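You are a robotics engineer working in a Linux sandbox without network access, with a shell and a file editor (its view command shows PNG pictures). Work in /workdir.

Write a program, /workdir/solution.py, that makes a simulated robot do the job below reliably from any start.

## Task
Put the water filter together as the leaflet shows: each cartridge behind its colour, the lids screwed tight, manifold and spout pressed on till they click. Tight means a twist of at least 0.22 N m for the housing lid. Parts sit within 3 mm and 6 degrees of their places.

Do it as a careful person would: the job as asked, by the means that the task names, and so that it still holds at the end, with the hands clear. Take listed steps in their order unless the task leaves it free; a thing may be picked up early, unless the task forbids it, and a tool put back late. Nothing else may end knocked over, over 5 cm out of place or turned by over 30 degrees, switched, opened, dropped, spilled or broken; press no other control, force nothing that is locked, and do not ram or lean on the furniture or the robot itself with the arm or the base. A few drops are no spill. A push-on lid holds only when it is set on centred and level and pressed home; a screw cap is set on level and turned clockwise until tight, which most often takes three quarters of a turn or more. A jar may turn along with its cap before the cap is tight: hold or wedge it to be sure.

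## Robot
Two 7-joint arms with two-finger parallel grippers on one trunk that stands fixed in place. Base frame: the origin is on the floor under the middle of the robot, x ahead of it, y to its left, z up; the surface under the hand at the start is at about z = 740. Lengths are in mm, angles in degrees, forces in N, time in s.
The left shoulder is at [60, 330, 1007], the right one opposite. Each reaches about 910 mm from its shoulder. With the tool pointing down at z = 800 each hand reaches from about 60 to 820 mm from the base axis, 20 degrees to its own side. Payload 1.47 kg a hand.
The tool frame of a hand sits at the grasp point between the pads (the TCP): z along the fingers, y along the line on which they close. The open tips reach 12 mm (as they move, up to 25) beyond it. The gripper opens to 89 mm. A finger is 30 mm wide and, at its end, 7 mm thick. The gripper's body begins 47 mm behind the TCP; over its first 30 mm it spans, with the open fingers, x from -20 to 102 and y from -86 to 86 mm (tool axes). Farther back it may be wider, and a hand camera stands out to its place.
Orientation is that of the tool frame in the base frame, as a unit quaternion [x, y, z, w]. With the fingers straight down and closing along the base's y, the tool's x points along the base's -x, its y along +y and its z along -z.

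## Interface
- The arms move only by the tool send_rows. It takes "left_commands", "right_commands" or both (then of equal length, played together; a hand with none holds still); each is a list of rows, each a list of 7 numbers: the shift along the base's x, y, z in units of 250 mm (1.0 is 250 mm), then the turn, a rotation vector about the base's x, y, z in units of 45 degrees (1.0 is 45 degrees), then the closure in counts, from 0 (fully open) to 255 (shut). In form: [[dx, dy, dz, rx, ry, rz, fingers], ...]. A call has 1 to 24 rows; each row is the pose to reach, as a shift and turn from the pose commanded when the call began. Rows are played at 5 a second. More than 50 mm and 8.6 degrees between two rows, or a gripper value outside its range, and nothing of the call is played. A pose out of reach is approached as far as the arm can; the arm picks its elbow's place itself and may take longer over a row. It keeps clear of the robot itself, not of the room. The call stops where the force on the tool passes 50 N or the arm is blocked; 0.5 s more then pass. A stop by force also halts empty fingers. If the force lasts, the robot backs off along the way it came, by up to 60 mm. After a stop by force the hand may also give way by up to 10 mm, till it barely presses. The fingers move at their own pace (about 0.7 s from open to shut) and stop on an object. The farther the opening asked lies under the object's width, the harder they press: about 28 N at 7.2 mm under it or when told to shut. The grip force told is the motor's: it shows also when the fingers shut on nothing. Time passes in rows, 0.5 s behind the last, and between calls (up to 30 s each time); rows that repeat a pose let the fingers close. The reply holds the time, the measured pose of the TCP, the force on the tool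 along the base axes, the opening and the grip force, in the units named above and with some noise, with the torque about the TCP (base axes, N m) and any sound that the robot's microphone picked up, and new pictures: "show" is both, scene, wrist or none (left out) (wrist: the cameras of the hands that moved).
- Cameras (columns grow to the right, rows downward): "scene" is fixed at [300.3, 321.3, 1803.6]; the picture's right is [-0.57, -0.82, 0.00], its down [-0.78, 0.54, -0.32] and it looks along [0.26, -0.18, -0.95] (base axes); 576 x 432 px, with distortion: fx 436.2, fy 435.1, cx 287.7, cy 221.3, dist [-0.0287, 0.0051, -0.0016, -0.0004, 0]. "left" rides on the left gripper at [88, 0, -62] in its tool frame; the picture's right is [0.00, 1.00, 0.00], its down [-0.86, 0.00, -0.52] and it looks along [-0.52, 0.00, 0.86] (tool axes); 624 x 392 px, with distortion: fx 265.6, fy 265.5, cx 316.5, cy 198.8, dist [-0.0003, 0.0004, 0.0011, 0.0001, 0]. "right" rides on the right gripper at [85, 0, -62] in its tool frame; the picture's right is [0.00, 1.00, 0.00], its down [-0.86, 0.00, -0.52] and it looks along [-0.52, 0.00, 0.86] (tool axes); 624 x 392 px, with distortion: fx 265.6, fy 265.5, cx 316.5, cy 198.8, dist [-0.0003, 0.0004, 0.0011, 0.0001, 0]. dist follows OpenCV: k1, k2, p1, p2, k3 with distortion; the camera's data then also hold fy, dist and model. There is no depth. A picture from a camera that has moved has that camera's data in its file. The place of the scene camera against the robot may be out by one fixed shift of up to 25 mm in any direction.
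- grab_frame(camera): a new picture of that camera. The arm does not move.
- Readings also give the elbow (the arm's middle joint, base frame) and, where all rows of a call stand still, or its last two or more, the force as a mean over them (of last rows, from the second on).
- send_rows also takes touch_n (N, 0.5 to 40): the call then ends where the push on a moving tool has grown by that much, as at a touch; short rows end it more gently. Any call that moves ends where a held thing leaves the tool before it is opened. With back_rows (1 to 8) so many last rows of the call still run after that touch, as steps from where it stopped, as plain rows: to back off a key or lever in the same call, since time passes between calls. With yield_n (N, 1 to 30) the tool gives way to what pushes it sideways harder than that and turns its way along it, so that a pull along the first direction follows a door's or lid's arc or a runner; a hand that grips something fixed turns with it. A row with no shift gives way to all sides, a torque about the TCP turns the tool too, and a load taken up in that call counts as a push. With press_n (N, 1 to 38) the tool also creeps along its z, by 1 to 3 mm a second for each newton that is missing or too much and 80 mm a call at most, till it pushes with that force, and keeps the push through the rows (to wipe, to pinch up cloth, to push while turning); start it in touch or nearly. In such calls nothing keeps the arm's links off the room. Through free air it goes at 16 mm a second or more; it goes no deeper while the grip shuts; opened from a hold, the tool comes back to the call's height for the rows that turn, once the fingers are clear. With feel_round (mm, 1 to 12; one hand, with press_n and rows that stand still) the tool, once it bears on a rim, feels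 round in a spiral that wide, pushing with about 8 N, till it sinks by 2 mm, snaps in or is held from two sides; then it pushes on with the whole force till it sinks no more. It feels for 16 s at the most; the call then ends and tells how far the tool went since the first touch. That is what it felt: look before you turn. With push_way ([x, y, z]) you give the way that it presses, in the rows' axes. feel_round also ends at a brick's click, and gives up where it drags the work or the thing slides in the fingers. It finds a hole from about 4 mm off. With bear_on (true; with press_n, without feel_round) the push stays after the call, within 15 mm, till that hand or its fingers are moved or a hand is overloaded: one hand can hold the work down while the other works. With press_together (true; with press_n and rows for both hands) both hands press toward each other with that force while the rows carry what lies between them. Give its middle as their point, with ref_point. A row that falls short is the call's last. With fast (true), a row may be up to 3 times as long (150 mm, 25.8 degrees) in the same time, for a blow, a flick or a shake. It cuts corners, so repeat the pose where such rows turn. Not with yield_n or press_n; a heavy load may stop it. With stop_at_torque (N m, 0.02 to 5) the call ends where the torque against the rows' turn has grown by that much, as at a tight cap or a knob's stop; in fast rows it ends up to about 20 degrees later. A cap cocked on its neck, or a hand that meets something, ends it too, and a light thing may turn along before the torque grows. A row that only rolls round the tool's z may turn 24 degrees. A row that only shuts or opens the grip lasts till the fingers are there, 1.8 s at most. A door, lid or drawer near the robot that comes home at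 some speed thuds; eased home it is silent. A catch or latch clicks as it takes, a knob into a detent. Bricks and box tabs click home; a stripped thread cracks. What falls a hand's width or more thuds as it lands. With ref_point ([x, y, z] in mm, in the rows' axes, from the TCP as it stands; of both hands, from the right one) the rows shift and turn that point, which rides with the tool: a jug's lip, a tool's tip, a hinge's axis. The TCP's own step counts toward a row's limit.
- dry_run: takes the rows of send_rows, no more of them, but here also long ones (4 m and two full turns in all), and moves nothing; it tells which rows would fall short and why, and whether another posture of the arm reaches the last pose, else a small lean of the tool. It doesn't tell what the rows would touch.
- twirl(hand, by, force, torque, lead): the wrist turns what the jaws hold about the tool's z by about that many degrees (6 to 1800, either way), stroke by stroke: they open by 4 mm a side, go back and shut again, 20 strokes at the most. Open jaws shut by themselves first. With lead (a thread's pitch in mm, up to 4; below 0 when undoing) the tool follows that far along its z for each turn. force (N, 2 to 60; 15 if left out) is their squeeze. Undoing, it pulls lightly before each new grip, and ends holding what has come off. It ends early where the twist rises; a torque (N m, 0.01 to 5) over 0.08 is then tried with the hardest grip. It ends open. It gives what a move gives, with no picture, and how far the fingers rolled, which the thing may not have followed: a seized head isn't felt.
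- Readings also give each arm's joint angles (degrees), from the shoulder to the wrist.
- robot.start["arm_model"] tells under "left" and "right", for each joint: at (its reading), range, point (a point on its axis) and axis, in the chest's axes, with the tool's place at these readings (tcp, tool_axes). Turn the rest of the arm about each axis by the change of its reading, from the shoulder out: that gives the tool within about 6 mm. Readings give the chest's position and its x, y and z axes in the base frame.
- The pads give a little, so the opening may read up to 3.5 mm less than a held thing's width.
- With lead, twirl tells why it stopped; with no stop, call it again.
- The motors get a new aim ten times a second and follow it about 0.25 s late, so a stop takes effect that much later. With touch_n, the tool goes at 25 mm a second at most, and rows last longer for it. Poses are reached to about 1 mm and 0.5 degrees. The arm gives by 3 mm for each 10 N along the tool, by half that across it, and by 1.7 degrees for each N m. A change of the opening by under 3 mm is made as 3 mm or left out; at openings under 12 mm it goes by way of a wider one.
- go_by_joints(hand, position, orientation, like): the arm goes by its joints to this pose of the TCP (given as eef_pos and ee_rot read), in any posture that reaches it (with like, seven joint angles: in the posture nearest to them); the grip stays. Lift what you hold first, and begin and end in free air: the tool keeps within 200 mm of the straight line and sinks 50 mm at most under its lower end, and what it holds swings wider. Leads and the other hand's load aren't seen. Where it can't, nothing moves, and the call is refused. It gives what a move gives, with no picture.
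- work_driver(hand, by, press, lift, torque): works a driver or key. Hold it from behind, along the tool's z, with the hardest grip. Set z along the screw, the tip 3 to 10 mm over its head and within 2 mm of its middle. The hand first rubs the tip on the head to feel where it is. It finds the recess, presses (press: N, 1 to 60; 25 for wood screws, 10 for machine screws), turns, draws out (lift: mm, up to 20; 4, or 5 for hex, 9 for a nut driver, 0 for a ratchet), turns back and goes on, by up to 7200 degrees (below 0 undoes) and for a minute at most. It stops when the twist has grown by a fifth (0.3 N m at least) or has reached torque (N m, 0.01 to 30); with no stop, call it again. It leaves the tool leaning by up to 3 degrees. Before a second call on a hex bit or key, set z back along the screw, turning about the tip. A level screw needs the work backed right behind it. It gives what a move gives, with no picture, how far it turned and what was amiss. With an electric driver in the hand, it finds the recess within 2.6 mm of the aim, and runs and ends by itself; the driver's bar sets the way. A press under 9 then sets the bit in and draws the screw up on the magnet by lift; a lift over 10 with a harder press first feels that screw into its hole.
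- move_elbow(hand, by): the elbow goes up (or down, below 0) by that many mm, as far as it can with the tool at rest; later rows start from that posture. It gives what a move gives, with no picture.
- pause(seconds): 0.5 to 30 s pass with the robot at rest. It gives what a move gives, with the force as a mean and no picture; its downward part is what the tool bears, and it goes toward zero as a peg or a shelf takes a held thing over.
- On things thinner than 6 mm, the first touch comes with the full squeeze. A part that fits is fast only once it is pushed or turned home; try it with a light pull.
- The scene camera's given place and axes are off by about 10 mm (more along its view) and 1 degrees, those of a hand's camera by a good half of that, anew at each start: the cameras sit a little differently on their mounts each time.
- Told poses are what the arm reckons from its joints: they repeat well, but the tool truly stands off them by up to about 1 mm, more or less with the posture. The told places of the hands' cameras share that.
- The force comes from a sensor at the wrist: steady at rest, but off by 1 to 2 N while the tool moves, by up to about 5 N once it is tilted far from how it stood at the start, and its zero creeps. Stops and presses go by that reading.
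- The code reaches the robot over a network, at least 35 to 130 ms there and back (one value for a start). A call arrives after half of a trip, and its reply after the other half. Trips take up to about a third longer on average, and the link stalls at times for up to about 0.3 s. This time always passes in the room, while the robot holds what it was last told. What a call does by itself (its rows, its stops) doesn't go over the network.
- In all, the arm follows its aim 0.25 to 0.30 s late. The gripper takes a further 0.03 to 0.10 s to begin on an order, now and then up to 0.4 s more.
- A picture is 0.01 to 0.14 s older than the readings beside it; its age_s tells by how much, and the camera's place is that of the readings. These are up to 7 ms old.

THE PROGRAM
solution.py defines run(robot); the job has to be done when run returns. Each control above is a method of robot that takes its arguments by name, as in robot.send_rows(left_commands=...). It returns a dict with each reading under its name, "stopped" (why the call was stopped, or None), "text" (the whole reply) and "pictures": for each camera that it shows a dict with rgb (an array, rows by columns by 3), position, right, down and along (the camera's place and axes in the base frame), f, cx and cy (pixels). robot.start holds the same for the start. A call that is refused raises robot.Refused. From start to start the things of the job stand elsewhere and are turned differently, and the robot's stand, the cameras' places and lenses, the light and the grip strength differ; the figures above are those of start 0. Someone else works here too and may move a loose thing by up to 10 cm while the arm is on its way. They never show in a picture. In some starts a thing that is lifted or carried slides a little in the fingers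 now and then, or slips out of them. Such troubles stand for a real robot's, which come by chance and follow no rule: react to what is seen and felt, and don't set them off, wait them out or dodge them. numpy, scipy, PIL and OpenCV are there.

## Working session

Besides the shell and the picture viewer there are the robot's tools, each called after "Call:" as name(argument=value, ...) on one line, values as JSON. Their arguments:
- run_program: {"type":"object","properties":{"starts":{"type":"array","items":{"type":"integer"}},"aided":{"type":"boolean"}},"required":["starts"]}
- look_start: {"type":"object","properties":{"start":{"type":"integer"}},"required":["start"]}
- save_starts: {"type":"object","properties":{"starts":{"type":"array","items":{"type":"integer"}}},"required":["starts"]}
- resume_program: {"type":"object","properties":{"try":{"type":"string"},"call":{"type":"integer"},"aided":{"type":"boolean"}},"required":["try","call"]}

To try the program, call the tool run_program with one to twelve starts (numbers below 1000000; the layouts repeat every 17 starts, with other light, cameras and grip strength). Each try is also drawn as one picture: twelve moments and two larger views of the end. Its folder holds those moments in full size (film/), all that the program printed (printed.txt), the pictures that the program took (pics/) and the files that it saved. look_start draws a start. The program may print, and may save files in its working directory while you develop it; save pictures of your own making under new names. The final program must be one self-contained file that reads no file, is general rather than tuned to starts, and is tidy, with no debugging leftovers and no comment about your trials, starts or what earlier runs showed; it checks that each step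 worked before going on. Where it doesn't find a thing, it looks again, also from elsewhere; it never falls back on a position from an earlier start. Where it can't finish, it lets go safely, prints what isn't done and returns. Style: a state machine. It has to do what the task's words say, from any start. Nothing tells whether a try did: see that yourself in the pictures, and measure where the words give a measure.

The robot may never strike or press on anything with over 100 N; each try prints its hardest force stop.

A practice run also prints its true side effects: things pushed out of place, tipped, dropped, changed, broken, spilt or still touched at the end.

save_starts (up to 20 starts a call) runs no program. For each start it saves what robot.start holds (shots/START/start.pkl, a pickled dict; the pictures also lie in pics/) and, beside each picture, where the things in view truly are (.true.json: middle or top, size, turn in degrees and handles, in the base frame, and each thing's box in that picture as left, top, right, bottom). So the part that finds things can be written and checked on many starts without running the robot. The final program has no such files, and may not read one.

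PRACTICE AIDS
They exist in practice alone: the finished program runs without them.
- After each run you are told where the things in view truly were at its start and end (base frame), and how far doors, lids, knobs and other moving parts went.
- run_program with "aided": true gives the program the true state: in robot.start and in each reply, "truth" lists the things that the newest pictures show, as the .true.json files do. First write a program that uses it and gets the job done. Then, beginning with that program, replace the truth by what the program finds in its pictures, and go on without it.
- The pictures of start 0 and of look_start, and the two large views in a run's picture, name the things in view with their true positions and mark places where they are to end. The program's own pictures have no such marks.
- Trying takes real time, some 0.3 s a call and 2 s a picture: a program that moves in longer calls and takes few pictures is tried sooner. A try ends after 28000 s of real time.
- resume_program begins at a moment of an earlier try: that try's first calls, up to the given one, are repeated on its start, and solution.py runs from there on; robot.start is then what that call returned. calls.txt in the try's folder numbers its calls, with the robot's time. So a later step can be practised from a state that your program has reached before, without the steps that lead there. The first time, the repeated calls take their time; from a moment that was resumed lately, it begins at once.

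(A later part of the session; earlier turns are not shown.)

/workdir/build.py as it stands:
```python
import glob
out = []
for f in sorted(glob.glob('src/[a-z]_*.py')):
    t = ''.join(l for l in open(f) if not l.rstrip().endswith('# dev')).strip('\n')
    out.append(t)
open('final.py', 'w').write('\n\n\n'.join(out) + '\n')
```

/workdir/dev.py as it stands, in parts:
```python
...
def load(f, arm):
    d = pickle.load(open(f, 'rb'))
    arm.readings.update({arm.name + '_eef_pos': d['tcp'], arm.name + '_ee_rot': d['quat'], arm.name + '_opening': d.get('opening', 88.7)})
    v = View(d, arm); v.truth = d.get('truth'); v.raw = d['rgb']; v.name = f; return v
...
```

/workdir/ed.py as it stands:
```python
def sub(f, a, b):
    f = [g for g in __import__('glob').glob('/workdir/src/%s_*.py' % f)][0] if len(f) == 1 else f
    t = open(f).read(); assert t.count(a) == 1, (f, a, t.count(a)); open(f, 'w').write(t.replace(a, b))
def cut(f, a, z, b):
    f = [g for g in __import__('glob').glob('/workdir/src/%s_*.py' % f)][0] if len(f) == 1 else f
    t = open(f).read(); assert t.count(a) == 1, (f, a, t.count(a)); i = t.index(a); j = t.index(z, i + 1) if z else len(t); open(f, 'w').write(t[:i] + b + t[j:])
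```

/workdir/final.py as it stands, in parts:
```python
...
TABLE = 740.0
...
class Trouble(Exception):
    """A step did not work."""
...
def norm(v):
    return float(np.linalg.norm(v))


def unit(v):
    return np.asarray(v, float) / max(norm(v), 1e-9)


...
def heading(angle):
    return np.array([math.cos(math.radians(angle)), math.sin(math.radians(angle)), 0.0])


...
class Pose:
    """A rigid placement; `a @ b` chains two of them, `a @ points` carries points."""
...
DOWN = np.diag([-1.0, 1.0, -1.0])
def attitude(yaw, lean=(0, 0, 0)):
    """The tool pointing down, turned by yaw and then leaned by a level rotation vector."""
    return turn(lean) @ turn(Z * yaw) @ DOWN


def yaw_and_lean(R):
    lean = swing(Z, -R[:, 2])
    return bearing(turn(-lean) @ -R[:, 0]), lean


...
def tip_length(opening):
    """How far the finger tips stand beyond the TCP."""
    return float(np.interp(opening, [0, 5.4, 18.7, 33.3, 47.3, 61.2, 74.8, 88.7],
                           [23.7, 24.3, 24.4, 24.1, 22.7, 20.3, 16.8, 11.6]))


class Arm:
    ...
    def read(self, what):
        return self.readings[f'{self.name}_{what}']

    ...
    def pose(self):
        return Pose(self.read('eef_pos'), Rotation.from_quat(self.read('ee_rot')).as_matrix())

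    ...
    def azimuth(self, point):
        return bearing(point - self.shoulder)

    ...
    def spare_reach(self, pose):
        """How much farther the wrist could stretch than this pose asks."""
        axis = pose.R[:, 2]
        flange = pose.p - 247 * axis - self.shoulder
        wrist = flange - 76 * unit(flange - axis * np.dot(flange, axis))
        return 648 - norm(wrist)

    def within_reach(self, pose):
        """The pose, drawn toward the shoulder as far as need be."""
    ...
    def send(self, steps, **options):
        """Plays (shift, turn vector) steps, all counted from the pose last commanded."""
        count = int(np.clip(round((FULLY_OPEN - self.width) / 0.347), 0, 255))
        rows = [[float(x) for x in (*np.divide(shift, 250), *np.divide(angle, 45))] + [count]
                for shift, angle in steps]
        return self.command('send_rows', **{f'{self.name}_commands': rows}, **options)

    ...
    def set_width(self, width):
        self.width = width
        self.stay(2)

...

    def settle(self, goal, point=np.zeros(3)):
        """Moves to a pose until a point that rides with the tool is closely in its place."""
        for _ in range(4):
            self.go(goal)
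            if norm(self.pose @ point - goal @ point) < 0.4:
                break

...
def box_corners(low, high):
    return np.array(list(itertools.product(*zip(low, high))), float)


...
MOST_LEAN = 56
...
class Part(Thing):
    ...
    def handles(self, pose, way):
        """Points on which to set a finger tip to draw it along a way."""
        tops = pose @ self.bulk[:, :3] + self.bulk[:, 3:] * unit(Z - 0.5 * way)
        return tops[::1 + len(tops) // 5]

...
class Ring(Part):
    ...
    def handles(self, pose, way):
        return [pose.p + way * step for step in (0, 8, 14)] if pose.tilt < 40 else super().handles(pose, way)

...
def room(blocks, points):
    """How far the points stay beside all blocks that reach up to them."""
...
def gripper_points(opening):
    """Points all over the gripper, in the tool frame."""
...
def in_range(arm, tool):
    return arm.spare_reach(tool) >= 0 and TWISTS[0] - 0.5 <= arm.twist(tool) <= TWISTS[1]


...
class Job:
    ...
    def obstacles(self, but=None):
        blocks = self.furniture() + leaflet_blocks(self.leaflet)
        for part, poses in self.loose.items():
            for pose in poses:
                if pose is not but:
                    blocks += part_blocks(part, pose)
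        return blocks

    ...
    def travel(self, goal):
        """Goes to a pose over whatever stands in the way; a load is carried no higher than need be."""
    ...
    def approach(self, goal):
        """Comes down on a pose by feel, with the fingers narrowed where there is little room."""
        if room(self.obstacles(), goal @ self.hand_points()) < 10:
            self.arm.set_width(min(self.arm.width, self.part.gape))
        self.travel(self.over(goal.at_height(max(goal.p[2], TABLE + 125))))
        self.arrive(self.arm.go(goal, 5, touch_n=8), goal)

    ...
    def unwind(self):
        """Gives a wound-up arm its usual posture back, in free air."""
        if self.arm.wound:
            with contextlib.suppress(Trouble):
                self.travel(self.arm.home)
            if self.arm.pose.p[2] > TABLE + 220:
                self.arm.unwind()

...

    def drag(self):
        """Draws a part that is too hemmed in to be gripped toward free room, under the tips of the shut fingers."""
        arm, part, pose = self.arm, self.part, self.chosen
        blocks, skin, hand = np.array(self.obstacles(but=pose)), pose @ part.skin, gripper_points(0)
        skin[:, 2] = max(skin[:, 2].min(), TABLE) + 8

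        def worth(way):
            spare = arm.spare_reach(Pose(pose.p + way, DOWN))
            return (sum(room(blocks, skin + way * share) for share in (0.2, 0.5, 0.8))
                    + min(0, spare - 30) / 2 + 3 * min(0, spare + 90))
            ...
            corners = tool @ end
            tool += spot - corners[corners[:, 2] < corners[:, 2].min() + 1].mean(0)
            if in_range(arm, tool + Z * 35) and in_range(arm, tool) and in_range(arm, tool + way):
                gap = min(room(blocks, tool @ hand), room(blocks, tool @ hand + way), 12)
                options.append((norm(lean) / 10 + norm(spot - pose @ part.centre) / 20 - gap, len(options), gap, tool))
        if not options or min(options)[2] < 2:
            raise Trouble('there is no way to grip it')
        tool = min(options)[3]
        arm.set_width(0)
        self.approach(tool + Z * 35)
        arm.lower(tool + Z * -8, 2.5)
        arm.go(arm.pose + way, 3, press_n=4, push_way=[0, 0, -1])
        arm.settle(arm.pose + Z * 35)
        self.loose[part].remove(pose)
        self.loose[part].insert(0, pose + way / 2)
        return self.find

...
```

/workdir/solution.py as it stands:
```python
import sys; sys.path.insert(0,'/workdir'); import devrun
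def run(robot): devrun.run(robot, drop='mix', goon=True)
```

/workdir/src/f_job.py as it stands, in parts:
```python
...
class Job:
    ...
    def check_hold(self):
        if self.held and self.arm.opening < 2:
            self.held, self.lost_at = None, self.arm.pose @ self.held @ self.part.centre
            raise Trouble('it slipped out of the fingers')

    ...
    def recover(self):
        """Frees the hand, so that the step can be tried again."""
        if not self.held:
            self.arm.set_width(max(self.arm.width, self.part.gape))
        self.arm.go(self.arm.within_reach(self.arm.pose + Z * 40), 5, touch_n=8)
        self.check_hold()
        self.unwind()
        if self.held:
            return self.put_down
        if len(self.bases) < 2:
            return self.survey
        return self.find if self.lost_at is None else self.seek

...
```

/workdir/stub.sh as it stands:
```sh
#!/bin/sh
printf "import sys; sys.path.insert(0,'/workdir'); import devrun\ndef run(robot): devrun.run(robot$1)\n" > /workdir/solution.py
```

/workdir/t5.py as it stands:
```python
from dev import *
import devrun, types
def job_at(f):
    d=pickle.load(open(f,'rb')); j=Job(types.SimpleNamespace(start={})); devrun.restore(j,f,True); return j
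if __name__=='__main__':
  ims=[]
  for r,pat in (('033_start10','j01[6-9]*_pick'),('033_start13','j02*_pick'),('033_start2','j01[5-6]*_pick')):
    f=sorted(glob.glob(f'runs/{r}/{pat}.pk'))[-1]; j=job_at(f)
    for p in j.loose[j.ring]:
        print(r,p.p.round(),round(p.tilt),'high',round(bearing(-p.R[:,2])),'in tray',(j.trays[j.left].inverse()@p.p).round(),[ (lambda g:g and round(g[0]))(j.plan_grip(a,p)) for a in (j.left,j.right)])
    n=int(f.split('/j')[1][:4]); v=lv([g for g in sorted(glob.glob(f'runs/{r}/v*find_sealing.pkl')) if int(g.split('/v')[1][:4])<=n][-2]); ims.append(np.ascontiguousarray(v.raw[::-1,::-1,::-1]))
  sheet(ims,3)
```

```bash
cd /workdir && sed -n 44,60p runs/083_start92/log.txt | cut -c1-220; sed -n 180,192p runs/083_start92/calls.txt | cut -c1-250; python - <<'EOF'
import pickle,glob
for f in sorted(glob.glob('runs/083_start92/j01[89]*.pk')):
    r=pickle.load(open(f,'rb'))['readings']; print(f[-22:], r['right_eef_pos'], r['right_joint angles'])
EOF
```

```text
#162 389s find [lid on housing 2]
   right [ 550.5 -195.3  774.4] err [ 0.  -0.4  0.5] tilt 89.7/90
#171 409s pick [lid on housing 2]
   #172 posture right [146.7, -23.7, -126.8, 160.2, 14.8, -53.5, -23.8]
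   tool [ 517.8 -204.3  781.9] lean [ 15. -54.   0.] twist 180 opening 55.9 held [13.   0.  32.6]
#183 437s align [lid on housing 2]
   #184 short .5, 116.7, 90.3, -50.3, -175.1] right_elbow: [230.9, -316.0, 1249.9] right hand out of reach, approached as far as the arm can: row 18 (row 18: joint 7 at its end (1 is at the shoulder); short by 7.0 
   TROUBLE the arm did not get through right [550.  -63.2 945.7] 55.9
   > lid on housing 2: the arm did not get through
#184 441s recover [lid on housing 2]
   #185 short .0, 116.5, 90.0, -51.3, -175.4] right_elbow: [234.1, -319.1, 1247.9] right hand out of reach, approached as far as the arm can: row 1 (row 1: joint 7 at its end (1 is at the shoulder); short by 3.0 mm
   #186 short .0, 118.5, 85.3, -57.4, -175.4] right_elbow: [254.1, -343.9, 1231.7] right hand out of reach, approached as far as the arm can: row 1 (row 1: joint 7 at its end (1 is at the shoulder); short by 18.0 m
#186 443s put_down [lid on housing 2]
   #187 short .9, 118.6, 89.8, -50.9, -175.5] right_elbow: [231.1, -328.9, 1250.1] right hand out of reach, approached as far as the arm can: row 1 (row 1: joint 7 at its end (1 is at the shoulder); short by 15.0 m
   TROUBLE the arm did not get through right [547.  -73.1 948.2] 55.9
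   > lid on housing 2: the arm did not get through
#187 444s recover [lid on housing 2]
180 433.4 s send_rows
181 434.6 s send_rows
182 436.4 s send_rows
183 437.1 s send_rows
184 441.4 s send_rows
185 442.2 s send_rows
186 443.1 s send_rows
187 443.9 s send_rows
188 444.9 s send_rows
189 445.7 s send_rows
190 446.6 s send_rows
191 447.4 s send_rows
192 448.2 s send_rows
start92/j0183_align.pk [517.1, -203.5, 844.9] [150.0, -30.6, -130.0, 159.0, 15.1, -59.0, -27.5]
art92/j0184_recover.pk [550.0, -63.2, 945.7] [168.3, -30.4, -111.5, 116.7, 90.3, -50.3, -175.1]
rt92/j0186_put_down.pk [547.1, -72.5, 947.8] [160.6, -37.8, -101.0, 118.5, 85.3, -57.4, -175.4]
art92/j0187_recover.pk [547.0, -73.1, 948.2] [163.3, -31.0, -106.9, 118.6, 89.8, -50.9, -175.5]
rt92/j0189_put_down.pk [546.3, -74.4, 950.9] [162.7, -30.7, -106.3, 118.5, 90.5, -50.9, -176.1]
art92/j0190_recover.pk [546.4, -74.4, 950.8] [162.7, -30.7, -106.3, 118.5, 90.5, -50.9, -176.1]
rt92/j0192_put_down.pk [545.5, -75.8, 953.7] [162.9, -29.3, -106.9, 119.0, 90.7, -50.2, -175.1]
art92/j0193_recover.pk [545.5, -75.6, 953.6] [162.9, -29.3, -106.9, 119.0, 90.7, -50.2, -175.0]
rt92/j0195_put_down.pk [545.4, -77.4, 956.7] [161.6, -29.8, -105.4, 118.9, 90.8, -50.9, -175.7]
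art92/j0196_recover.pk [544.9, -79.7, 945.7] [162.1, -30.8, -106.2, 119.4, 90.2, -50.9, -175.4]
rt92/j0198_put_down.pk [544.3, -80.9, 948.3] [161.0, -31.5, -104.7, 119.3, 90.2, -51.8, -176.1]
art92/j0199_recover.pk [544.4, -81.0, 948.4] [161.1, -31.4, -104.7, 119.3, 90.2, -51.8, -176.1]
```

```bash
cd /workdir && cat > p2.py <<'EOF'
from ed import *
sub('a', '''    def settle(self, goal, point=np.zeros(3)):
''', '''    def ease_wrist(self):
        """Rolls the tool back from the stop of the last joint, if it has run into that."""
        roll = self.read('joint angles')[6]
        if abs(roll) > 170:
            axis = self.pose.R[:, 2] * self.side * np.sign(roll)
            self.send([(np.zeros(3), axis * angle) for angle in range(5, 61, 5)], touch_n=8)

    def settle(self, goal, point=np.zeros(3)):
''')
sub('f', '''        self.arm.go(self.arm.within_reach(self.arm.pose + Z * 40), 5, touch_n=8)
        self.check_hold()
''', '''        self.arm.go(self.arm.within_reach(self.arm.pose + Z * 40), 5, touch_n=8)
        self.arm.ease_wrist()
        self.check_hold()
''')
EOF
python p2.py && ./stub.sh ", resume='083_start92', skip=(0,1,2,3,4,5,9,10), verbose=('recover','put_down')" && cat solution.py
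```

```text
import sys; sys.path.insert(0,'/workdir'); import devrun
def run(robot): devrun.run(robot, resume='083_start92', skip=(0,1,2,3,4,5,9,10), verbose=('recover','put_down'))
```

Call:
resume_program(try="083_start92", call=184, aided=true)

```text
start 92: the program ran to its end; ended at 821 s after 137 calls; force stops 0; side effects: none; picture: runs/084_start92/film.png
truly, at the start (base frame, mm): water filter base middle [576.0, 38.0, 817.0], turned -91.0 degrees; sediment cartridge middle [645.0, 360.0, 796.0], turned -90.0 degrees; sealing ring middle [434.0, 292.0, 752.0], turned 74.0 degrees; carbon cartridge middle [662.0, 253.0, 796.0], turned 45.0 degrees; sealing ring middle [477.0, 441.0, 754.0], turned 48.0 degrees; mineral cartridge middle [646.0, 413.0, 796.0], turned 18.0 degrees; sealing ring middle [724.0, 355.0, 757.0], turned -155.0 degrees; housing lid middle [513.0, -163.0, 772.0], turned -63.0 degrees; housing lid middle [510.0, -260.0, 772.0], turned -90.0 degrees; housing lid middle [510.0, -343.0, 772.0], turned -90.0 degrees; pipe manifold middle [600.0, -260.0, 767.0], turned -90.0 degrees; swivel spout middle [675.0, -256.0, 795.0], turned -180.0 degrees; filter lid tray middle [585.0, -260.0, 758.0], turned -90.0 degrees; cartridge tray middle [585.0, 360.0, 748.0], turned -90.0 degrees; water filter leaflet middle [846.0, 22.0, 873.0], turned -87.0 degrees
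truly, at the end (base frame, mm): water filter base middle [576.0, 39.0, 817.0], turned -91.0 degrees; sediment cartridge middle [645.0, 360.0, 796.0], turned -90.0 degrees; sealing ring middle [434.0, 292.0, 752.0], turned 74.0 degrees; carbon cartridge middle [662.0, 253.0, 796.0], turned 45.0 degrees; sealing ring middle [477.0, 441.0, 754.0], turned 48.0 degrees; mineral cartridge middle [646.0, 413.0, 796.0], turned 18.0 degrees; sealing ring middle [724.0, 355.0, 757.0], turned -155.0 degrees; housing lid middle [531.0, -275.0, 772.0], turned -148.0 degrees; housing lid middle [587.0, 143.0, 866.0], turned 119.0 degrees; housing lid middle [489.0, 98.0, 764.0], turned -69.0 degrees; pipe manifold middle [600.0, -260.0, 767.0], turned -90.0 degrees; swivel spout middle [675.0, -256.0, 795.0], turned -180.0 degrees; cartridge tray middle [585.0, 360.0, 748.0], turned -90.0 degrees
```

```bash
cd /workdir && cut -c1-200 runs/084_start92/log.txt | head -90; tail -3 runs/084_start92/log.txt
```

```text
resume /workdir/runs/083_start92/j0184_recover.pk 0.5019764837836476
#0 0s recover [lid on housing 2]
       1 [549.7, -63.2, 947.8] [-0.4, -0.1, 0.5] 55.9 [167.3, -31.2, -110.0, 116.5, 90.0, -51.3, -175.4] 
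   #1 posture right [167.3, -31.2, -110.0, 116.5, 90.0, -51.3, -175.4]
   #1 short .0, 116.5, 90.0, -51.3, -175.4] right_elbow: [234.0, -319.0, 1248.0] right hand out of reach, approached as far as the arm can: row 1 (row 1: joint 7 at its end (1 is at the shoulder); sho
       2 [549.7, -63.7, 947.7] [-0.7, -0.8, 0.3] 55.9 [167.2, -31.6, -109.7, 116.5, 89.8, -51.7, -115.7] 
       3 [537.1, -173.9, 947.7] [-1.0, -0.5, 0.3] 55.9 [145.0, -64.8, -79.0, 110.6, 92.7, -81.6, -175.2] 
   #3 short .0, 110.6, 92.7, -81.6, -175.2] right_elbow: [303.1, -438.0, 1141.0] right hand out of reach, approached as far as the arm can: row 6 (row 6: joint 7 at its end (1 is at the shoulder); sho
#3 447s put_down [lid on housing 2]
       4 [533.5, -179.2, 804.3] [-0.9, -0.1, 0.3] 55.9 [157.7, -60.7, -106.5, 111.6, 90.5, -70.4, -175.3] 
   #4 short .5, 111.6, 90.5, -70.4, -175.3] right_elbow: [322.0, -383.1, 1138.2] right hand out of reach, approached as far as the arm can: row 8 (row 8: joint 7 at its end (1 is at the shoulder); sho
   TROUBLE the arm did not get through right [ 533.5 -179.2  804.3] 55.9
   > lid on housing 2: the arm did not get through
#4 449s recover [lid on housing 2]
       5 [532.5, -179.4, 814.9] [-0.5, -0.5, -0.2] 55.9 [156.6, -62.4, -103.4, 111.9, 89.2, -73.8, -175.1] 
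   #5 short .4, 111.9, 89.2, -73.8, -175.1] right_elbow: [323.9, -389.1, 1131.7] right hand out of reach, approached as far as the arm can: row 3 (row 3: joint 7 at its end (1 is at the shoulder); sho
       6 [532.3, -179.6, 814.6] [-0.8, -0.6, 0.0] 55.9 [156.4, -62.3, -103.4, 112.3, 88.9, -73.6, -114.9] 
       7 [526.7, -251.4, 815.3] [-0.8, -0.8, -0.5] 55.9 [142.3, -78.1, -90.3, 109.6, 88.9, -85.7, -175.4] 
   #7 short .3, 109.6, 88.9, -85.7, -175.4] right_elbow: [319.2, -463.9, 1066.8] right hand out of reach, approached as far as the arm can: row 11 (row 11: joint 7 at its end (1 is at the shoulder); s
#7 456s put_down [lid on housing 2]
       8 [526.9, -250.0, 806.8] [-0.8, -0.2, -0.2] 55.9 [143.5, -74.0, -94.4, 109.6, 91.0, -81.6, -175.0] 
   #8 short .4, 109.6, 91.0, -81.6, -175.0] right_elbow: [318.0, -456.3, 1083.9] right hand out of reach, approached as far as the arm can: row 3 (row 3: joint 7 at its end (1 is at the shoulder); sho
   TROUBLE the arm did not get through right [ 526.9 -250.   806.8] 55.9
   > lid on housing 2: the arm did not get through
#8 458s recover [lid on housing 2]
       9 [524.2, -249.0, 827.2] [-0.7, -0.4, -0.1] 55.9 [143.4, -85.2, -84.4, 109.5, 83.7, -94.6, -175.6] 
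   #9 short .4, 109.5, 83.7, -94.6, -175.6] right_elbow: [325.1, -462.0, 1036.9] right hand out of reach, approached as far as the arm can: row 5 (row 5: joint 6, 7 at its end (1 is at the shoulder); 
       10 [524.2, -249.9, 827.2] [-0.3, -1.2, -0.2] 55.9 [143.8, -66.1, -96.8, 109.1, 98.1, -77.1, -115.9] 
       11 [521.2, -286.1, 826.8] [-1.2, -0.8, -0.5] 55.9 [138.8, -85.8, -83.5, 105.7, 89.2, -94.7, -175.3] 
   #11 short .5, 105.7, 89.2, -94.7, -175.3] right_elbow: [313.9, -483.1, 1033.8] right hand out of reach, approached as far as the arm can: row 8 (row 8: joint 6, 7 at its end (1 is at the shoulder);
#11 464s put_down [lid on housing 2]
       12 [520.3, -286.2, 804.4] [-1.0, -0.5, -0.5] 55.9 [139.5, -87.3, -86.1, 106.8, 86.0, -94.4, -175.1] 
   #12 short .1, 106.8, 86.0, -94.4, -175.1] right_elbow: [316.1, -480.1, 1024.0] right hand out of reach, approached as far as the arm can: row 3 (row 3: joint 6, 7 at its end (1 is at the shoulder);
       13 [519.6, -286.3, 803.5] [-0.8, -0.5, -0.1] 55.9 [139.7, -82.5, -89.6, 106.8, 89.4, -90.5, -175.1] 
   #13 short .6, 106.8, 89.4, -90.5, -175.1] right_elbow: [315.1, -478.0, 1045.0] right hand out of reach, approached as far as the arm can: row 2 (row 2: joint 7 at its end (1 is at the shoulder); sh
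       14 [519.2, -286.1, 803.1] [-0.9, -0.6, 0.1] 55.9 [139.8, -80.1, -91.3, 107.1, 90.9, -88.4, -175.3] 
   #14 short .3, 107.1, 90.9, -88.4, -175.3] right_elbow: [315.0, -476.1, 1056.1] right hand out of reach, approached as far as the arm can: row 1 (row 1: joint 7 at its end (1 is at the shoulder); sh
       15 [519.5, -286.2, 803.5] [-0.8, -0.6, 0.4] 72.0 [139.8, -80.1, -91.2, 107.0, 90.9, -88.5, -175.3] 
       16 [518.1, -285.4, 833.9] [-0.9, -0.8, 0.0] 72.0 [140.0, -82.6, -85.3, 106.3, 90.3, -94.8, -175.4] 
#16 470s find [lid on housing 2]
   #17 short .6, 105.9, 91.2, -95.4, -175.6] right_elbow: [315.9, -474.8, 1054.2] right hand out of reach, approached as far as the arm can: row 1 (row 1: joint 6, 7 at its end (1 is at the shoulder);
   #18 short .5, 106.2, 91.3, -95.5, -175.3] right_elbow: [314.9, -475.0, 1053.8] right hand out of reach, approached as far as the arm can: row 1 (row 1: joint 6, 7 at its end (1 is at the shoulder);
   TROUBLE the arm did not get through right [ 516.4 -284.5  843.2] 88.8
   > lid on housing 2: the arm did not get through
#18 472s recover [lid on housing 2]
       19 [516.4, -284.5, 843.1] [-0.7, -0.8, -0.1] 88.8 [140.1, -81.8, -84.5, 106.2, 91.3, -95.5, -175.3] 
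       20 [514.8, -283.4, 867.7] [-1.1, -0.8, -0.1] 88.8 [140.0, -77.5, -83.9, 105.9, 94.8, -94.9, -175.3] 
   #20 short .9, 105.9, 94.8, -94.9, -175.3] right_elbow: [312.1, -472.9, 1075.9] right hand out of reach, approached as far as the arm can: row 6 (row 6: joint 6, 7 at its end (1 is at the shoulder);
       21 [515.2, -284.0, 868.0] [-0.6, -0.6, 0.0] 88.8 [140.4, -58.6, -97.5, 104.3, 110.4, -77.8, -120.5] 
       22 [516.1, -301.9, 951.5] [-0.9, -0.3, -0.2] 88.8 [138.3, -65.0, -82.8, 94.5, 110.1, -94.5, -175.4] 
   #22 short .8, 94.5, 110.1, -94.5, -175.4] right_elbow: [291.0, -466.1, 1136.8] right hand out of reach, approached as far as the arm can: row 7 (row 7: joint 6, 7 at its end (1 is at the shoulder);
#22 480s find [lid on housing 2]
   #23 short .4, 95.7, 110.4, -94.5, -175.6] right_elbow: [287.9, -469.9, 1138.1] right hand out of reach, approached as far as the arm can: row 1 (row 1: joint 6, 7 at its end (1 is at the shoulder);
   TROUBLE the arm did not get through right [ 512.5 -304.8  952. ] 88.8
   > lid on housing 2: the arm did not get through
#23 481s recover [lid on housing 2]
       24 [512.5, -304.8, 952.0] [-0.8, -0.4, -0.4] 88.8 [137.3, -64.9, -82.4, 95.7, 110.4, -94.5, -175.6] 
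       25 [510.9, -303.8, 961.5] [-0.7, -0.4, -0.4] 88.8 [137.5, -64.2, -81.7, 94.9, 111.1, -95.3, -175.3] 
   #25 short .7, 94.9, 111.1, -95.3, -175.3] right_elbow: [286.9, -468.0, 1141.1] right hand out of reach, approached as far as the arm can: row 3 (row 3: joint 6, 7 at its end (1 is at the shoulder);
       26 [510.9, -304.0, 961.5] [-1.0, -0.7, 0.2] 88.8 [137.6, -49.5, -95.4, 92.9, 124.9, -83.4, -123.5] 
       27 [513.6, -313.9, 1003.8] [-1.2, -0.4, -0.3] 88.8 [138.5, -55.4, -86.9, 85.1, 120.7, -94.7, -175.3] 
   #27 short .9, 85.1, 120.7, -94.7, -175.3] right_elbow: [274.0, -449.2, 1175.9] right hand out of reach, approached as far as the arm can: row 8 (row 8: joint 6, 7 at its end (1 is at the shoulder);
#28 493s find [lid on housing 2]
   left [487.4 113.  787. ] err [0.3 0.6 0.8] tilt 146.7/147
#39 516s pick [lid on housing 2]
#39 516s drag [lid on housing 2]
   TROUBLE there is no way to grip it left [479.2 168.8 934.9] 88.8
   > lid on housing 2: there is no way to grip it
#39 516s recover [lid on housing 2]
       40 [479.1, 168.8, 934.9] [-0.3, -0.3, -0.5] 88.8 [36.7, -2.0, -15.6, 124.6, -0.5, 57.3, 126.9] 
       41 [478.6, 168.4, 974.7] [0.0, -0.2, -0.5] 88.8 [36.5, -4.3, -15.0, 120.3, -1.1, 63.8, 127.5] 
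#41 528s find [lid on housing 2]
   left [487.3 113.4 786.8] err [0.5 0.9 0.8] tilt 146.4/147
#50 551s pick [lid on housing 2]
#50 551s drag [lid on housing 2]
   TROUBLE there is no way to grip it left [480.3 168.2 934.7] 88.8
   > lid on housing 2: there is no way to grip it
#50 551s recover [lid on housing 2]
       51 [480.3, 168.2, 934.7] [0.0, -0.4, -0.6] 88.8 [61.3, -2.5, -39.9, 124.8, -1.9, 56.8, 127.0] 
       52 [480.2, 168.4, 974.9] [0.0, -0.6, -0.6] 88.8 [60.8, -5.4, -38.6, 120.4, -3.7, 63.4, 128.4] 
       53 [508.7, 287.3, 1044.4] [-0.4, -0.5, -0.7] 88.8 [82.7, -18.6, -67.9, 110.0, -17.3, 77.5, -40.3] 
       54 [519.2, 330.5, 1070.1] [0.0, -0.6, -0.5] 88.8 [93.7, -32.3, -73.4, 102.7, -30.4, 87.6, -95.6] 
   #54 posture left [93.7, -32.3, -73.4, 102.7, -30.4, 87.6, -95.6]
#55 573s find [lid on housing 2]
   left [487.3 113.3 786.5] err [0.5 0.7 0.5] tilt 146.2/147
#63 589s pick [lid on housing 2]
#63 589s drag [lid on housing 2]
   TROUBLE there is no way to grip it left [479.3 168.  934.2] 88.8
   > lid on housing 2: there is no way to grip it
#63 589s recover [lid on housing 2]
#135 807s pick [lid on housing 2]
#135 807s finish [lid on housing 2]
   > Not done: lid on housing 2, lid on housing 3
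```

```bash
cd /workdir && sed -n 1,43p runs/083_start92/log.txt | cut -c1-200; sed -n 108,140p runs/083_start92/log.txt | cut -c1-200; sed -n 330,600p src/d_parts.py
```

```text
#0 0s survey [white cartridge on housing 1]
   {'white cartridge': [[645.0, 358.0, 746.0]], 'black cartridge': [[663.0, 250.0, 746.0]], 'orange cartridge': [[647.0, 412.0, 746.0]], 'sealing ring': [[478.0, 442.0, 748.0], [436.0, 292.0, 750.0]],
#38 75s find [lid on housing 1]
   right [ 510.1 -344.1  746. ] err [ 0.1 -1.1  0.5] tilt 0.0/0
#43 87s pick [lid on housing 1]
   tool [ 509.9 -344.   775.2] lean [ 0. -0.  0.] twist 43 opening 55.2 held [-0.4 -0.  29.1]
#56 105s align [lid on housing 1]
   DROPPED at [573.   56.2 897.8] 24 30
   TROUBLE it slipped out of the fingers right [572.9  56.1 897.7] 0.0
   > lid on housing 1: it slipped out of the fingers
#59 113s recover [lid on housing 1]
#61 117s seek [lid on housing 1]
   loose [([512.0, -163.0, 746.0], 0, 'err [-1.2 -0.2  0.5] tilt 0.0/0'), ([487.0, 114.0, 786.0], 147, 'err [ 0.   1.4 -0.1] tilt 146.8/147'), ([510.0, -261.0, 746.0], 0, 'err [ 0.4 -0.7  0.5] tilt 0.
#72 141s find [lid on housing 1]
   right [ 509.8 -261.   746. ] err [-0.2 -1.   0.5] tilt 0.0/0
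#76 161s pick [lid on housing 1]
   tool [ 509.9 -260.9  775.2] lean [ 0. -0.  0.] twist 39 opening 55.9 held [-0.2  0.  29.7]
#89 178s align [lid on housing 1]
   hold [-0.2  0.  29.7] d [0. 0. 0.] [0. 0. 0.] before err [ 1.3 -0.1 -0.5] tilt 0.1/1 after err [ 1.3 -0.1 -0.5] tilt 0.1/1 0.9
#95 188s set_on [lid on housing 1]
   foot [ 0.3  0.7 -0.5]
#98 193s screw [lid on housing 1]
   #99 twirl stopped: the twist at the wrist rose to the torque asked for 902.0
#101 256s check [lid on housing 1]
   q 0.93 off [0.3 0.3 0.2] err [ 0.4 -0.5  0.7] tilt 0.1/0 high 179
#105 264s find [lid on housing 2]
   right [ 513.2 -164.4  746. ] err [ 0.2 -1.4  0.5] tilt 0.0/0
#107 268s pick [lid on housing 2]
   tool [ 513.3 -164.3  775.2] lean [ 0. -0.  0.] twist 65 opening 55.2 held [-0.2 -0.  31.6]
#120 287s align [lid on housing 2]
   #122 heard thud ([0.1, -0.3, 0.0], [-0.9, -0.5, -0.1])
   DROPPED at [ 523.6 -135.5  931.9] 6 17
   TROUBLE it slipped out of the fingers right [ 523.6 -135.5  931.8] 0.0
   > lid on housing 2: it slipped out of the fingers
#123 291s recover [lid on housing 2]
#125 295s seek [lid on housing 2]
   loose [([487.0, 113.0, 786.0], 147, 'err [ 0.5  0.8 -0.5] tilt 146.8/147'), ([527.0, -204.0, 792.0], 147, 'err [-0.7 -0.7 -0.2] tilt 147.1/147')]
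#133 311s find [lid on housing 2]
   right [ 527.  -203.8  793. ] err [-0.1 -0.2  1.2] tilt 145.3/147
#142 342s pick [lid on housing 2]
   tool [ 541.1 -218.5  785.1] lean [24.2 21.  -0. ] twist 62 opening 55.6 held [20.9 -0.   3.8]
#156 376s align [lid on housing 2]
#156 376s put_down [lid on housing 2]
#211 467s find [lid on housing 3]
   #212 short .8, 121.1, 91.3, -52.1, -175.3] right_elbow: [223.9, -343.1, 1255.1] right hand out of reach, approached as far as the arm can: row 1 (row 1: joint 7 at its end (1 is at the shoulder); s
   TROUBLE the arm did not get through right [539.  -93.6 953.6] 72.0
   > lid on housing 3: the arm did not get through
#212 468s recover [lid on housing 3]
   #214 short .8, 121.2, 87.4, -58.4, -175.2] right_elbow: [242.0, -358.1, 1241.0] right hand out of reach, approached as far as the arm can: row 3 (row 3: joint 7 at its end (1 is at the shoulder); s
   #215 short .9, 121.3, 87.4, -58.4, -175.2] right_elbow: [242.0, -358.1, 1241.0] right hand out of reach, approached as far as the arm can: row 1 (row 1: joint 7 at its end (1 is at the shoulder); s
#216 475s find [lid on housing 3]
   left [486.9 113.4 786.9] err [0.3 0.9 0.8] tilt 146.4/147
#227 499s pick [lid on housing 3]
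#227 499s drag [lid on housing 3]
       228 [479.0, 168.3, 934.0] [-0.3, -0.4, -0.3] 0.0 [37.9, -1.9, -16.6, 124.7, -0.7, 57.1, 127.4] 
       229 [495.5, 117.3, 895.3] [-0.2, -0.2, -0.5] 0.0 [33.2, 7.6, -7.2, 120.2, 0.8, 52.3, -31.8] 
       230 [501.9, 98.7, 876.9] [-0.1, -0.1, -0.3] 0.0 [33.7, 11.4, -6.2, 118.6, 1.4, 49.8, -90.3] 
       231 [501.1, 99.6, 848.5] [-0.1, -0.1, -0.5] 0.0 [33.1, 14.2, -5.8, 120.0, 2.3, 46.0, -91.1] 
       232 [502.1, 98.7, 825.2] [-0.3, -0.2, 0.2] 0.0 [32.8, 16.9, -5.5, 120.6, 2.6, 42.7, -90.8] stopped in row 15 (left hand): the force on the to
       233 [501.8, 98.7, 825.2] [-0.2, -0.1, 0.2] 0.0 [32.8, 16.9, -5.4, 120.7, 2.6, 42.7, -90.8] stopped in row 3 (left hand): the force on the too
       234 [451.7, 98.4, 816.0] [-0.1, -0.4, -0.3] 0.0 [34.6, 11.0, -4.1, 131.0, 1.6, 38.2, -87.2] 
       235 [451.6, 99.7, 851.0] [0.0, -0.7, -0.6] 0.0 [34.4, 6.7, -4.0, 129.7, 1.0, 43.7, -86.8] 
       236 [451.9, 98.3, 850.8] [-0.3, -0.4, -0.7] 0.0 [34.5, 6.9, -4.0, 129.4, 1.0, 43.9, -86.7] 
#236 530s find [lid on housing 3]
   left [464.6 115.1 786.8] err [0.1 0.6 0.9] tilt 146.0/147
#244 548s pick [lid on housing 3]
   tool [471.9 106.9 781. ] lean [-5.6 -5.7  0. ] twist 164 opening 55.9 held [-10.2  -0.   -7.5]
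#257 580s align [lid on housing 3]
#257 580s put_down [lid on housing 3]
#263 592s find [lid on housing 3]
   #264 posture left [-80.5, 41.1, 108.2, 101.4, -38.9, 93.0, -89.4]
   left [583.9 294.9 774.7] err [-0.7  0.4  0.6] tilt 90.3/90
#273 616s pick [lid on housing 3]
   tool [601.2 293.3 786.6] lean [ -1.3 -24.    0. ] twist 181 opening 55.6 held [-20.8  -0.    4.1]
#286 647s align [lid on housing 3]
#286 647s put_down [lid on housing 3]
        return np.vstack([self.seated_outline(eye), flanks(Z * 10, 17.85, 75, eye)])

    def held_outline(self, eye):
        facing = bearing(eye)
        return np.vstack([circle(Z * 100.7, 4.7, 12), circle(Z * 100, 18, 10, facing + 180, 50),
                          circle(Z * 92.2, 18, 10, facing, 50), circle(Z * 8, 17.5, 14, facing, 50),
                          flanks(Z * 12, 17.85, 65, eye, 12)])

    def fallen_outline(self, eye):
        hole = [circle(Z * 100.7, 4.7, 12)] if eye[2] > 130 else []
        seams = [circle(Z * z, 18, 6, bearing(eye), 50) for z in (8, 92.2)]
        return np.vstack([cylinder(17.9, 100, eye), *hole, *seams])


class Ring(Part):
    name = 'sealing ring'
    radius = 26.1
    rests = (resting(0, TABLE + 2.5), resting(0, TRAY_FLOOR + 2.5), resting(-10, TABLE + 13),
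             resting(-22, TABLE + 13), resting(-22, TABLE + 18), resting(-32, TABLE + 15))
    wall = spots(circle([0, 0, 0], radius, 24))
    probes = (('red', [(radius, 0, 0)]), ('red', wall[::2]))
    mark = probes[1]
    yaw_step = 15
    section = box_corners([-2.2, -2.2], [2.2, 2.2])
    signal = 'redness'
    spread = (4, 4, 4, 8, 8, 0)
    good_fit = 0.6
    bulk = np.c_[wall, np.full(len(wall), 2.5)]
    width, gape, lift, looks = 8.6, 21, 30, 2
    slack = (1, 1, 0.7, 8, 8, 2)
    entry, seat, home = 132.5, 132.5, FLANGE_TOP + 1.5

    def __init__(self):
        self.fallen = Fallen(self, [turn(Y * -tip) for tip in range(0, 91, 15)], self.probes)

    def aspect(self, pose):
        return self

    def outline(self, eye, count=32, spread=180.0):
        """Both borders of its wall, whose section is square."""
        wall = circle([0, 0, 0], self.radius, count, bearing(eye), spread)
        points, along = wall[:, :3], wall[:, 3:]
        corners = self.section[:, :1] * points[:, None] / self.radius + self.section[:, 1:] * Z
        right = np.cross(along, eye - points)
        corner = corners[np.arange(count), np.einsum('ijk,ik->ij', corners, right).argmax(1)]
        return np.vstack([np.c_[points + corner, along], np.c_[points - corner, -along]])

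    def seated_outline(self, eye):
        return self.outline(eye, 20, 95)

    def grips(self, pose, arm, blocks):
        """One finger inside the ring and one outside, since a grip round it only squashes it."""
        normal, half = pose.R[:, 2], self.gape / 2
        inward = heading(arm.azimuth(pose.p) + 180)
        ups = [normal] + [unit(Z + inward * slope) for slope in (0.07, 0.15, 0.3, 0.45, 0.65, 0.9, 1.2)]
        ups += [unit(normal + Z), Z] if pose.tilt > 5 else []
        sole = list(itertools.product(np.linspace(-15, 15, 7), np.linspace(-half - 7, half + 7, 9), [0]))
        wall = pose @ spots(circle([0, 0, 0], self.radius, 120))
        for spin, up, aside in itertools.product(self.spins, ups, (0, 5, -5, 10, -10)):
            along = pose.R @ heading(spin + 90)
            across = unit(np.cross(up, along))
            twisted = abs(90 - norm(swing(across, normal)))
            if twisted > 22:
                continue
            R = np.c_[np.cross(up, across), across, -up]
            tips = Pose(pose @ (24 * heading(spin)) + aside * R[:, 0] - 4.5 * up, R)
            points = tips @ sole
            tips += up * max(0, np.max(ground(blocks, points, 2) - points[:, 2]) / up[2])
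            x, y, _ = np.abs(tips.inverse() @ wall).T
            cover = np.clip(2.2 + (wall - tips.p) @ up, 0, 4.4) / 4.4
            gripped = cover * ((x < 15) & (y < half)) / 23
            trodden = cover[(x < 18.5) & (y > half - 3.2) & (y < half + 10.5)].sum()
            if gripped.sum() > 0.08 and trodden < 0.2:
                off_middle = abs(np.average((wall - pose.p) @ along, weights=gripped))
                cost = 40 * (1 - gripped.sum()) + twisted + norm(swing(up, normal)) + 0.3 * off_middle
                for half_turn in (0, 180):
                    yield tips @ Pose(Z * -tip_length(self.gape), turn(Z * half_turn)), cost

    def handles(self, pose, way):
        return [pose.p + way * step for step in (0, 8, 14)] if pose.tilt < 40 else super().handles(pose, way)

    def is_gripped(self, opening):
        return 2.5 < opening < 12

    def centred(self, held):
        return held + Y * (np.sign(held.p[1]) * 23.5 - held.p[1])

    def landings(self, home):
        hanging = [Pose(home.p + Z * 10, turn(21 * heading(angle))) for angle in range(0, 360, 45)]
        return [home, home + Z * 17, *hanging]


class Lid(Part):
    name = 'lid'
    rests = (resting(0, TRAY_FLOOR),)
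    probes = (('white', [(0, 0, 49)]), ('blue', spots(circle(Z * 38, 21, 10, 0, 110))),
              ('blue', spots(circle(Z * 8, 27, 5, 0, 50))))
    mark = probes[1]
    good_fit = 0.62
    bulk = np.array([(0, 0, 26, 28)])
    width, gape, tips_at, lift = 56.1, 72, 8, 62
    waists, topples = (23,), 47
    entry, seat, home = NECK_TOP, 107.8, 100.0

    def __init__(self):
        shell = spots(circle(Z * 6, 23, 6), circle(Z * 32, 23, 6))
        self.fallen = Fallen(self, [turn(Y * tip) for tip in range(15, 166, 15)],
                             (('blue', [(0, 0, 19)]), ('blue', shell)), most_alike=60, twins=end_for_end(38),
                             is_genuine=lambda pose, views: right_way_up(pose, views, 'white', 48, -10, -0.2))

    def fallen_outline(self, eye):
        nipple = [flanks(Z * 43, 5, 8, eye, 4)] if eye[2] > 0 else []
        return np.vstack([cylinder(28, 38, eye), *nipple])

    def outline(self, eye):
        facing = bearing(eye)
        return np.vstack([circle([0, 0, 0], 28.1, 14, facing, 60), circle(Z * 38, 27.5, 32),
                          flanks(Z * 5, 28, 27, eye, 4), flanks(Z * 43, 5, 6, eye, 3),
                          circle(Z * 39.5, 5, 5, facing, 60), circle(Z * 53, 4.3, 5, facing + 180, 60)])


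class Manifold(Part):
    """A bar along x with four sockets under it and one on top."""
    name = 'manifold'
    rests = (resting(0, TRAY_FLOOR),)
    probes = (('bluish', [(-14, 0, 28)]), ('bluish', [(-66.5, 0, 28)]), ('bluish', [(38.5, 0, 28)]),
              ('white', [(x, y, 28) for x in (-100, -46, 6, 60, 80) for y in (-6, 0, 6)]),
              ('hole', [(115, 0, 41.5)]))
    mark = probes[3]
    yaw_step = 2
    spread, reaches = (4, 4, 4, 0, 0, 2), Fallen.reaches
    bulk = np.array([(x, 0, 16, 14) for x in range(-115, 116, 23)] + [(115, 0, 31, 11)])
    centre = 21 * Z
    sockets, waists = (-30, 55, -115, 115), (12, -72, 85)
    spins, round, most_tilt = (0, 180), False, 1.5
    width, gape, tips_at, lift = 24.1, 33, 5, 65
    lookout = (-45, -95, 0)
    entry, seat, home = 153.0, 143.0, 141.0
    drop, clearance = 3, -2.5

    def __init__(self):
        def rolled(*rolls):
            return [turn(Y * tip) @ turn(X * roll) for tip in range(-12, 13, 6) for roll in rolls]

        def overturned(rolls, colour, z):
            between = [(x + gap, 0, z) for x in self.sockets[:2] for gap in (-20, 20)]
            mouths = [(x, 0, z) for x in self.sockets]
            probes = ((colour, mouths[:1]), (colour, mouths[1:3]), (colour, mouths[1::2]), (colour, mouths[2:]),
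                      ('not ' + colour, between), ('white', np.outer(self.waists, X) + self.centre))
            return Fallen(self, rolled(*rolls), probes, outline=self.overturned_outline, yaw_step=3, good_fit=0.64)

        self.fallen = Fallen(self, rolled(-20, 0, 20), self.probes, yaw_step=3)
        self.overturned = [overturned((-115, -90, 90, 115), 'slate', 4), overturned((160, 180, 200), 'hole', 0)]

    def gap(self, a, b):
        """Counted from the whole bar, so that a fit that has slid along it is not taken for a second manifold."""
        return min(norm(point - b @ self.centre) for point in a @ (self.bulk[:, :1] * X + self.centre))

    def refine(self, pose, views, spread=None):
        """Fits it level, unless it is clearly tipped, as by one end that rests on a rim."""
        level, tipped = super().refine(pose, views, spread), self.fallen.refine(pose, views, spread)
        slope = abs(90 - norm(swing(Z, tipped[0].R[:, 0])))
        return tipped if slope > self.most_tilt and tipped[1] > level[1] + 0.05 else level

    def aspect(self, pose):
        return self.overturned[0] if pose.tilt > 40 else super().aspect(pose)

    def fallen_aspects(self):
        return [self.fallen, *self.overturned]

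    def bar_grips(self, toward, leans=(0,)):
        """Grips between the sockets, in its own frame, on the face of the bar that looks most nearly a given way."""
        face = max((Z, Y, -Z, -Y), key=lambda face: face @ toward)
        for waist, spin, lean in itertools.product(self.waists, (1, -1), leans):
            R = np.c_[spin * X, np.cross(spin * X, face), -face] @ turn(Y * lean)
            yield Pose(self.centre + waist * X - (tip_length(self.width) - 9) * R[:, 2], R), abs(lean) + abs(waist) / 5

    def side_grips(self, pose, blocks):
        for grip, cost in self.bar_grips(pose.R[2], self.leans):
            middle = pose @ (self.centre + grip.p * X)
            yield from self.off_the_ground(pose @ grip, cost, blocks, middle[2] - 2)

    def is_gripped(self, opening):
        return 10 < opening < 28

    def centred(self, held):
        across = max(held.R.T[1:], key=lambda axis: abs(axis[1]))
        R = turn(swing(across, np.sign(across[1]) * Y)) @ held.R
        return Pose((held @ self.centre) * [1, 0, 1] - R @ self.centre, R)

    def borders(self, eye):
        """Where the middle of the bar, whose edges are rounded, is seen to end on either side."""
        for along in (X, -X):
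            edge = self.centre
            for _ in range(2):
                aside = unit(np.cross(eye - edge, along))
                edge = self.centre + np.sign(aside) * [0, 9.35, 4.9] + 2.5 * aside
            yield edge

    def outline(self, eye):
        parts = [circle([115, 0, 41.5], 6.3, 12)]
        for side, edge in zip((1, -1), self.borders(eye)):
            parts.append(line(edge - 110 * X, edge + 100 * X, 14))
            for x in (-57.8, -5.25, 47.3):
                parts += [line([x - 28, 1.72 * side, 28], [x - 15, 1.72 * side, 28], 3),
                          line([x - 10, 4.7 * side, 28], [x - 4, 1.9 * side, 28], 3),
                          line([x - 11.9, 3 * side, 28], [x - 11.9, 4 * side, 28], 2),
                          line([x - 30, 0.2 * side, 28], [x - 30, 0.6 * side, 28], 2)]
        return np.vstack(parts)

    def overturned_outline(self, eye):
        """The bar's borders between the sockets, and the sockets' mouths."""
        parts = [line(edge + (x - 16) * X, edge + (x + 16) * X, 5) for edge in self.borders(eye) for x in self.waists]
        for x, z, outward in [(x, 0.7, -1) for x in self.sockets] + [(115, 41.5, 1)]:
            mouth = np.array([x, 0, z])
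            openness = outward * unit(eye - mouth)[2]
            if openness > 0.75:
                parts.append(circle(mouth, 5.4, 10))
            elif openness > -0.6:
                parts += [flanks(mouth - 2 * outward * Z, 10.55, -5 * outward, eye, 3),
                          circle(mouth, 10.55, 4, bearing(eye - mouth) + 180 * (openness > 0), 50)]
        return np.vstack(parts)


def spout_tube():
    """The middle line of the spout's tube, which bends toward its own x."""
    def bend(x, z, radius, facing):
        return circle([x, z, 0], radius, 5, facing, 45)[:, [0, 2, 1, 3, 5, 4]]
    return np.vstack([line([0, 0, 54], [0, 0, 70], 5), bend(20, 72, 20, 135),
                      line([23, 0, 92], [53, 0, 92], 7), bend(56, 78, 14, 45),
                      line([70, 0, 76], [70, 0, 69], 3)])


class Spout(Part):
    name = 'spout'
    tube = spout_tube()
    holder = Pose([29, 90, 6], turn(Z * 180))
    probes = (('metal', tube[13:14, :3]), ('metal', tube[9:18:2, :3]))
    mark = probes[1]
    spread = (2, 2, 0.3, 1, 1, 3)
    good_fit = 0.33
    bulk = np.vstack([np.c_[tube[::2, :3], np.full(len(tube[::2]), 5.5)], [(0, 0, 9, 9), (0, 0, 35, 10)]])
    spins, leans, round, looks = (0,), (0, 8, -8, 16, -16), False, 2
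    lookout = (0, 0, 20)
    width, gape, tips_at, lift = 9.9, 32, 46, 42
    waists, topples = (30, 60), 0
    entry, seat, home = 183.0, 170.0, 169.0
    drop = 9

    def __init__(self):
        attitudes = [turn(X * (side + tip)) @ turn(Z * roll)
                     for side in (90, -90) for tip in (-16, 0, 16) for roll in (-32, -16, 0, 16, 32)]
        self.fallen = Fallen(self, attitudes,
                             (('metal', [(0, 0, 42)]), ('metal', [(0, 0, z) for z in range(8, 80, 14)]),
                              ('metal', self.tube[7::2, :3]),
                              ('not metal', [(35, 0, 65), (30, 0, 30), (50, 0, 45), (-22, 0, 60)])))

    def is_gripped(self, opening):
        return 6.5 < opening < 21

    def outline(self, eye):
        aside = np.cross(self.tube[:, 3:], eye - self.tube[:, :3])
        aside = np.c_[4.3 * aside / np.linalg.norm(aside, axis=1, keepdims=True), 0 * aside]
        return np.vstack([self.tube + aside, self.tube - aside, circle(Z * 45, 8.5, 16)])

    def fallen_outline(self, eye):
        ends = [circle(Z * z, 8.2, 4, bearing(eye), 70) for z in (13, 45)]
        return np.vstack([self.outline(eye)[:-16], *ends, flanks(Z * 16, 8.2, 26, eye, 8),
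                          flanks(Z * 2, 5, 8, eye, 3), circle(Z * 0, 5, 3, bearing(eye), 50)])
```

```bash
cd /workdir && cat > p3.py <<'EOF'
from ed import *
cut('f', '    def drag(self):\n', '        arm.set_width(0)\n        self.approach(tool + Z * 35)', '''    def plan_drag(self):
        """A way toward free room for the chosen part, and the tool pose that sets the shut fingers on it."""
        arm, part, pose = self.arm, self.part, self.chosen
        blocks, skin, hand = np.array(self.obstacles(but=pose)), pose @ part.skin, gripper_points(0)
        skin[:, 2] = max(skin[:, 2].min(), TABLE) + 8

        def worth(way):
            spare = arm.spare_reach(Pose(pose.p + way, DOWN))
            return (sum(room(blocks, skin + way * share) for share in (0.2, 0.5, 0.8))
                    + min(0, spare - 30) / 2 + 3 * min(0, spare + 90))

        outward = arm.azimuth(pose.p)
        leans = [0 * X] + [lean * heading(outward + 30 + 60 * k) for lean in (20, 40, MOST_LEAN) for k in range(6)]
        end = box_corners([-15, -7, tip_length(0)], [15, 7, tip_length(0)])
        for way in sorted((50 * heading(angle) for angle in range(0, 360, 15)), key=worth, reverse=True)[:6]:
            options = []
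            for spot, yaw, lean in itertools.product(part.handles(pose, unit(way)), range(0, 360, 30), leans):
                tool = Pose(R=attitude(outward + yaw, lean))
                corners = tool @ end
                tool += spot - corners[corners[:, 2] < corners[:, 2].min() + 1].mean(0)
                if in_range(arm, tool + Z * 35) and in_range(arm, tool) and in_range(arm, tool + way):
                    gap = min(room(blocks, tool @ hand), room(blocks, tool @ hand + way), 12)
                    if gap >= 2:
                        options.append((norm(lean) / 10 + norm(spot - pose @ part.centre) / 20 - gap, tool))
            if options:
                return way, min(options, key=lambda option: option[0])[1]
        raise Trouble('there is no way to grip it')

    def drag(self):
        """Draws a part that is too hemmed in to be gripped toward free room, under the tips of the shut fingers."""
        arm, part, pose = self.arm, self.part, self.chosen
        way, tool = self.plan_drag()
''')
cut('a', '    def ease_wrist(self):\n', '    def settle(', '''    def rise(self, height):
        """Goes straight up, rolling the tool back from the stop of the last joint if it has run into that."""
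        pose, roll = self.pose, self.read('joint angles')[6]
        back = pose.R[:, 2] * self.side * np.sign(roll) * (90 if abs(roll) > 160 else 0)
        if pose.p[2] < height:
            self.send([(Z * (height - pose.p[2]) * share, back * share) for share in np.arange(1, 17) / 16], touch_n=8)

''')
sub('f', '''        self.arm.ease_wrist()
''', '')
sub('f', '''                self.travel(self.arm.home)
            if self.arm''', '''                self.travel(self.arm.home)
            self.arm.rise(TABLE + 260)
            if self.arm''')
EOF
python p3.py && cat > t32.py <<'EOF'
import sys,time
from t5 import *
for f in sorted(sum((glob.glob(p) for p in sys.argv[1:]),[])):
    j=job_at(f); t=time.time()
    p=j.chosen
    j.chosen=min(j.loose[j.part],key=lambda q:norm(q.p-p.p)) if j.loose[j.part] else p
    try: way,tool=j.plan_drag(); print(f[5:],j.part.name,way.round(),tool.p.round(),yaw_and_lean(tool.R)[1].round(),f'{time.time()-t:.1f}s')
    except Trouble as e: print(f[5:],j.part.name,e,f'{time.time()-t:.1f}s')
EOF
python t32.py 'runs/084_start92/j00[3-5]*drag.pk' 'runs/083_start*/j*drag.pk'; python build.py; awk 'length>120' final.py
```

```text
083_start83/j0550_drag.pk black cartridge [50.  0.  0.] [636. 145. 803.] [-13.  15.   0.] 3.8s
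083_start84/j0115_drag.pk white cartridge [ 25. -43.   0.] [653. 253. 799.] [ 0. -0.  0.] 5.0s
083_start84/j0273_drag.pk black cartridge [-50.   0.   0.] [699. 154. 799.] [ -7. -19.   0.] 3.5s
083_start92/j0227_drag.pk lid [-50.   0.   0.] [502.  99. 814.] [ 0. -0.  0.] 1.1s
083_start93/j0239_drag.pk spout [-50.   0.   0.] [522. -34. 776.] [ 0. -0.  0.] 4.2s
084_start92/j0039_drag.pk lid there is no way to grip it 6.8s
084_start92/j0050_drag.pk lid there is no way to grip it 6.6s
```

```bash
cd /workdir && cat > t33.py <<'EOF'
from t5 import *
for f in ('runs/084_start92/j0039_drag.pk','runs/083_start92/j0227_drag.pk'):
    j=job_at(f); print(f,j.chosen.p,[ (q.p.round(),round(q.tilt)) for q in j.loose[j.part]],[str(s) for s in j.steps if s.done])
EOF
python t33.py
```

```text
runs/084_start92/j0039_drag.pk [487.4 113.  787. ] [(array([487., 113., 787.]), 147), (array([481., 124., 761.]), 70)] ['lid on housing 1']
runs/083_start92/j0227_drag.pk [486.9 113.4 786.9] [(array([470.,  14., 787.]), 147), (array([487., 113., 787.]), 146)] ['lid on housing 1']
```

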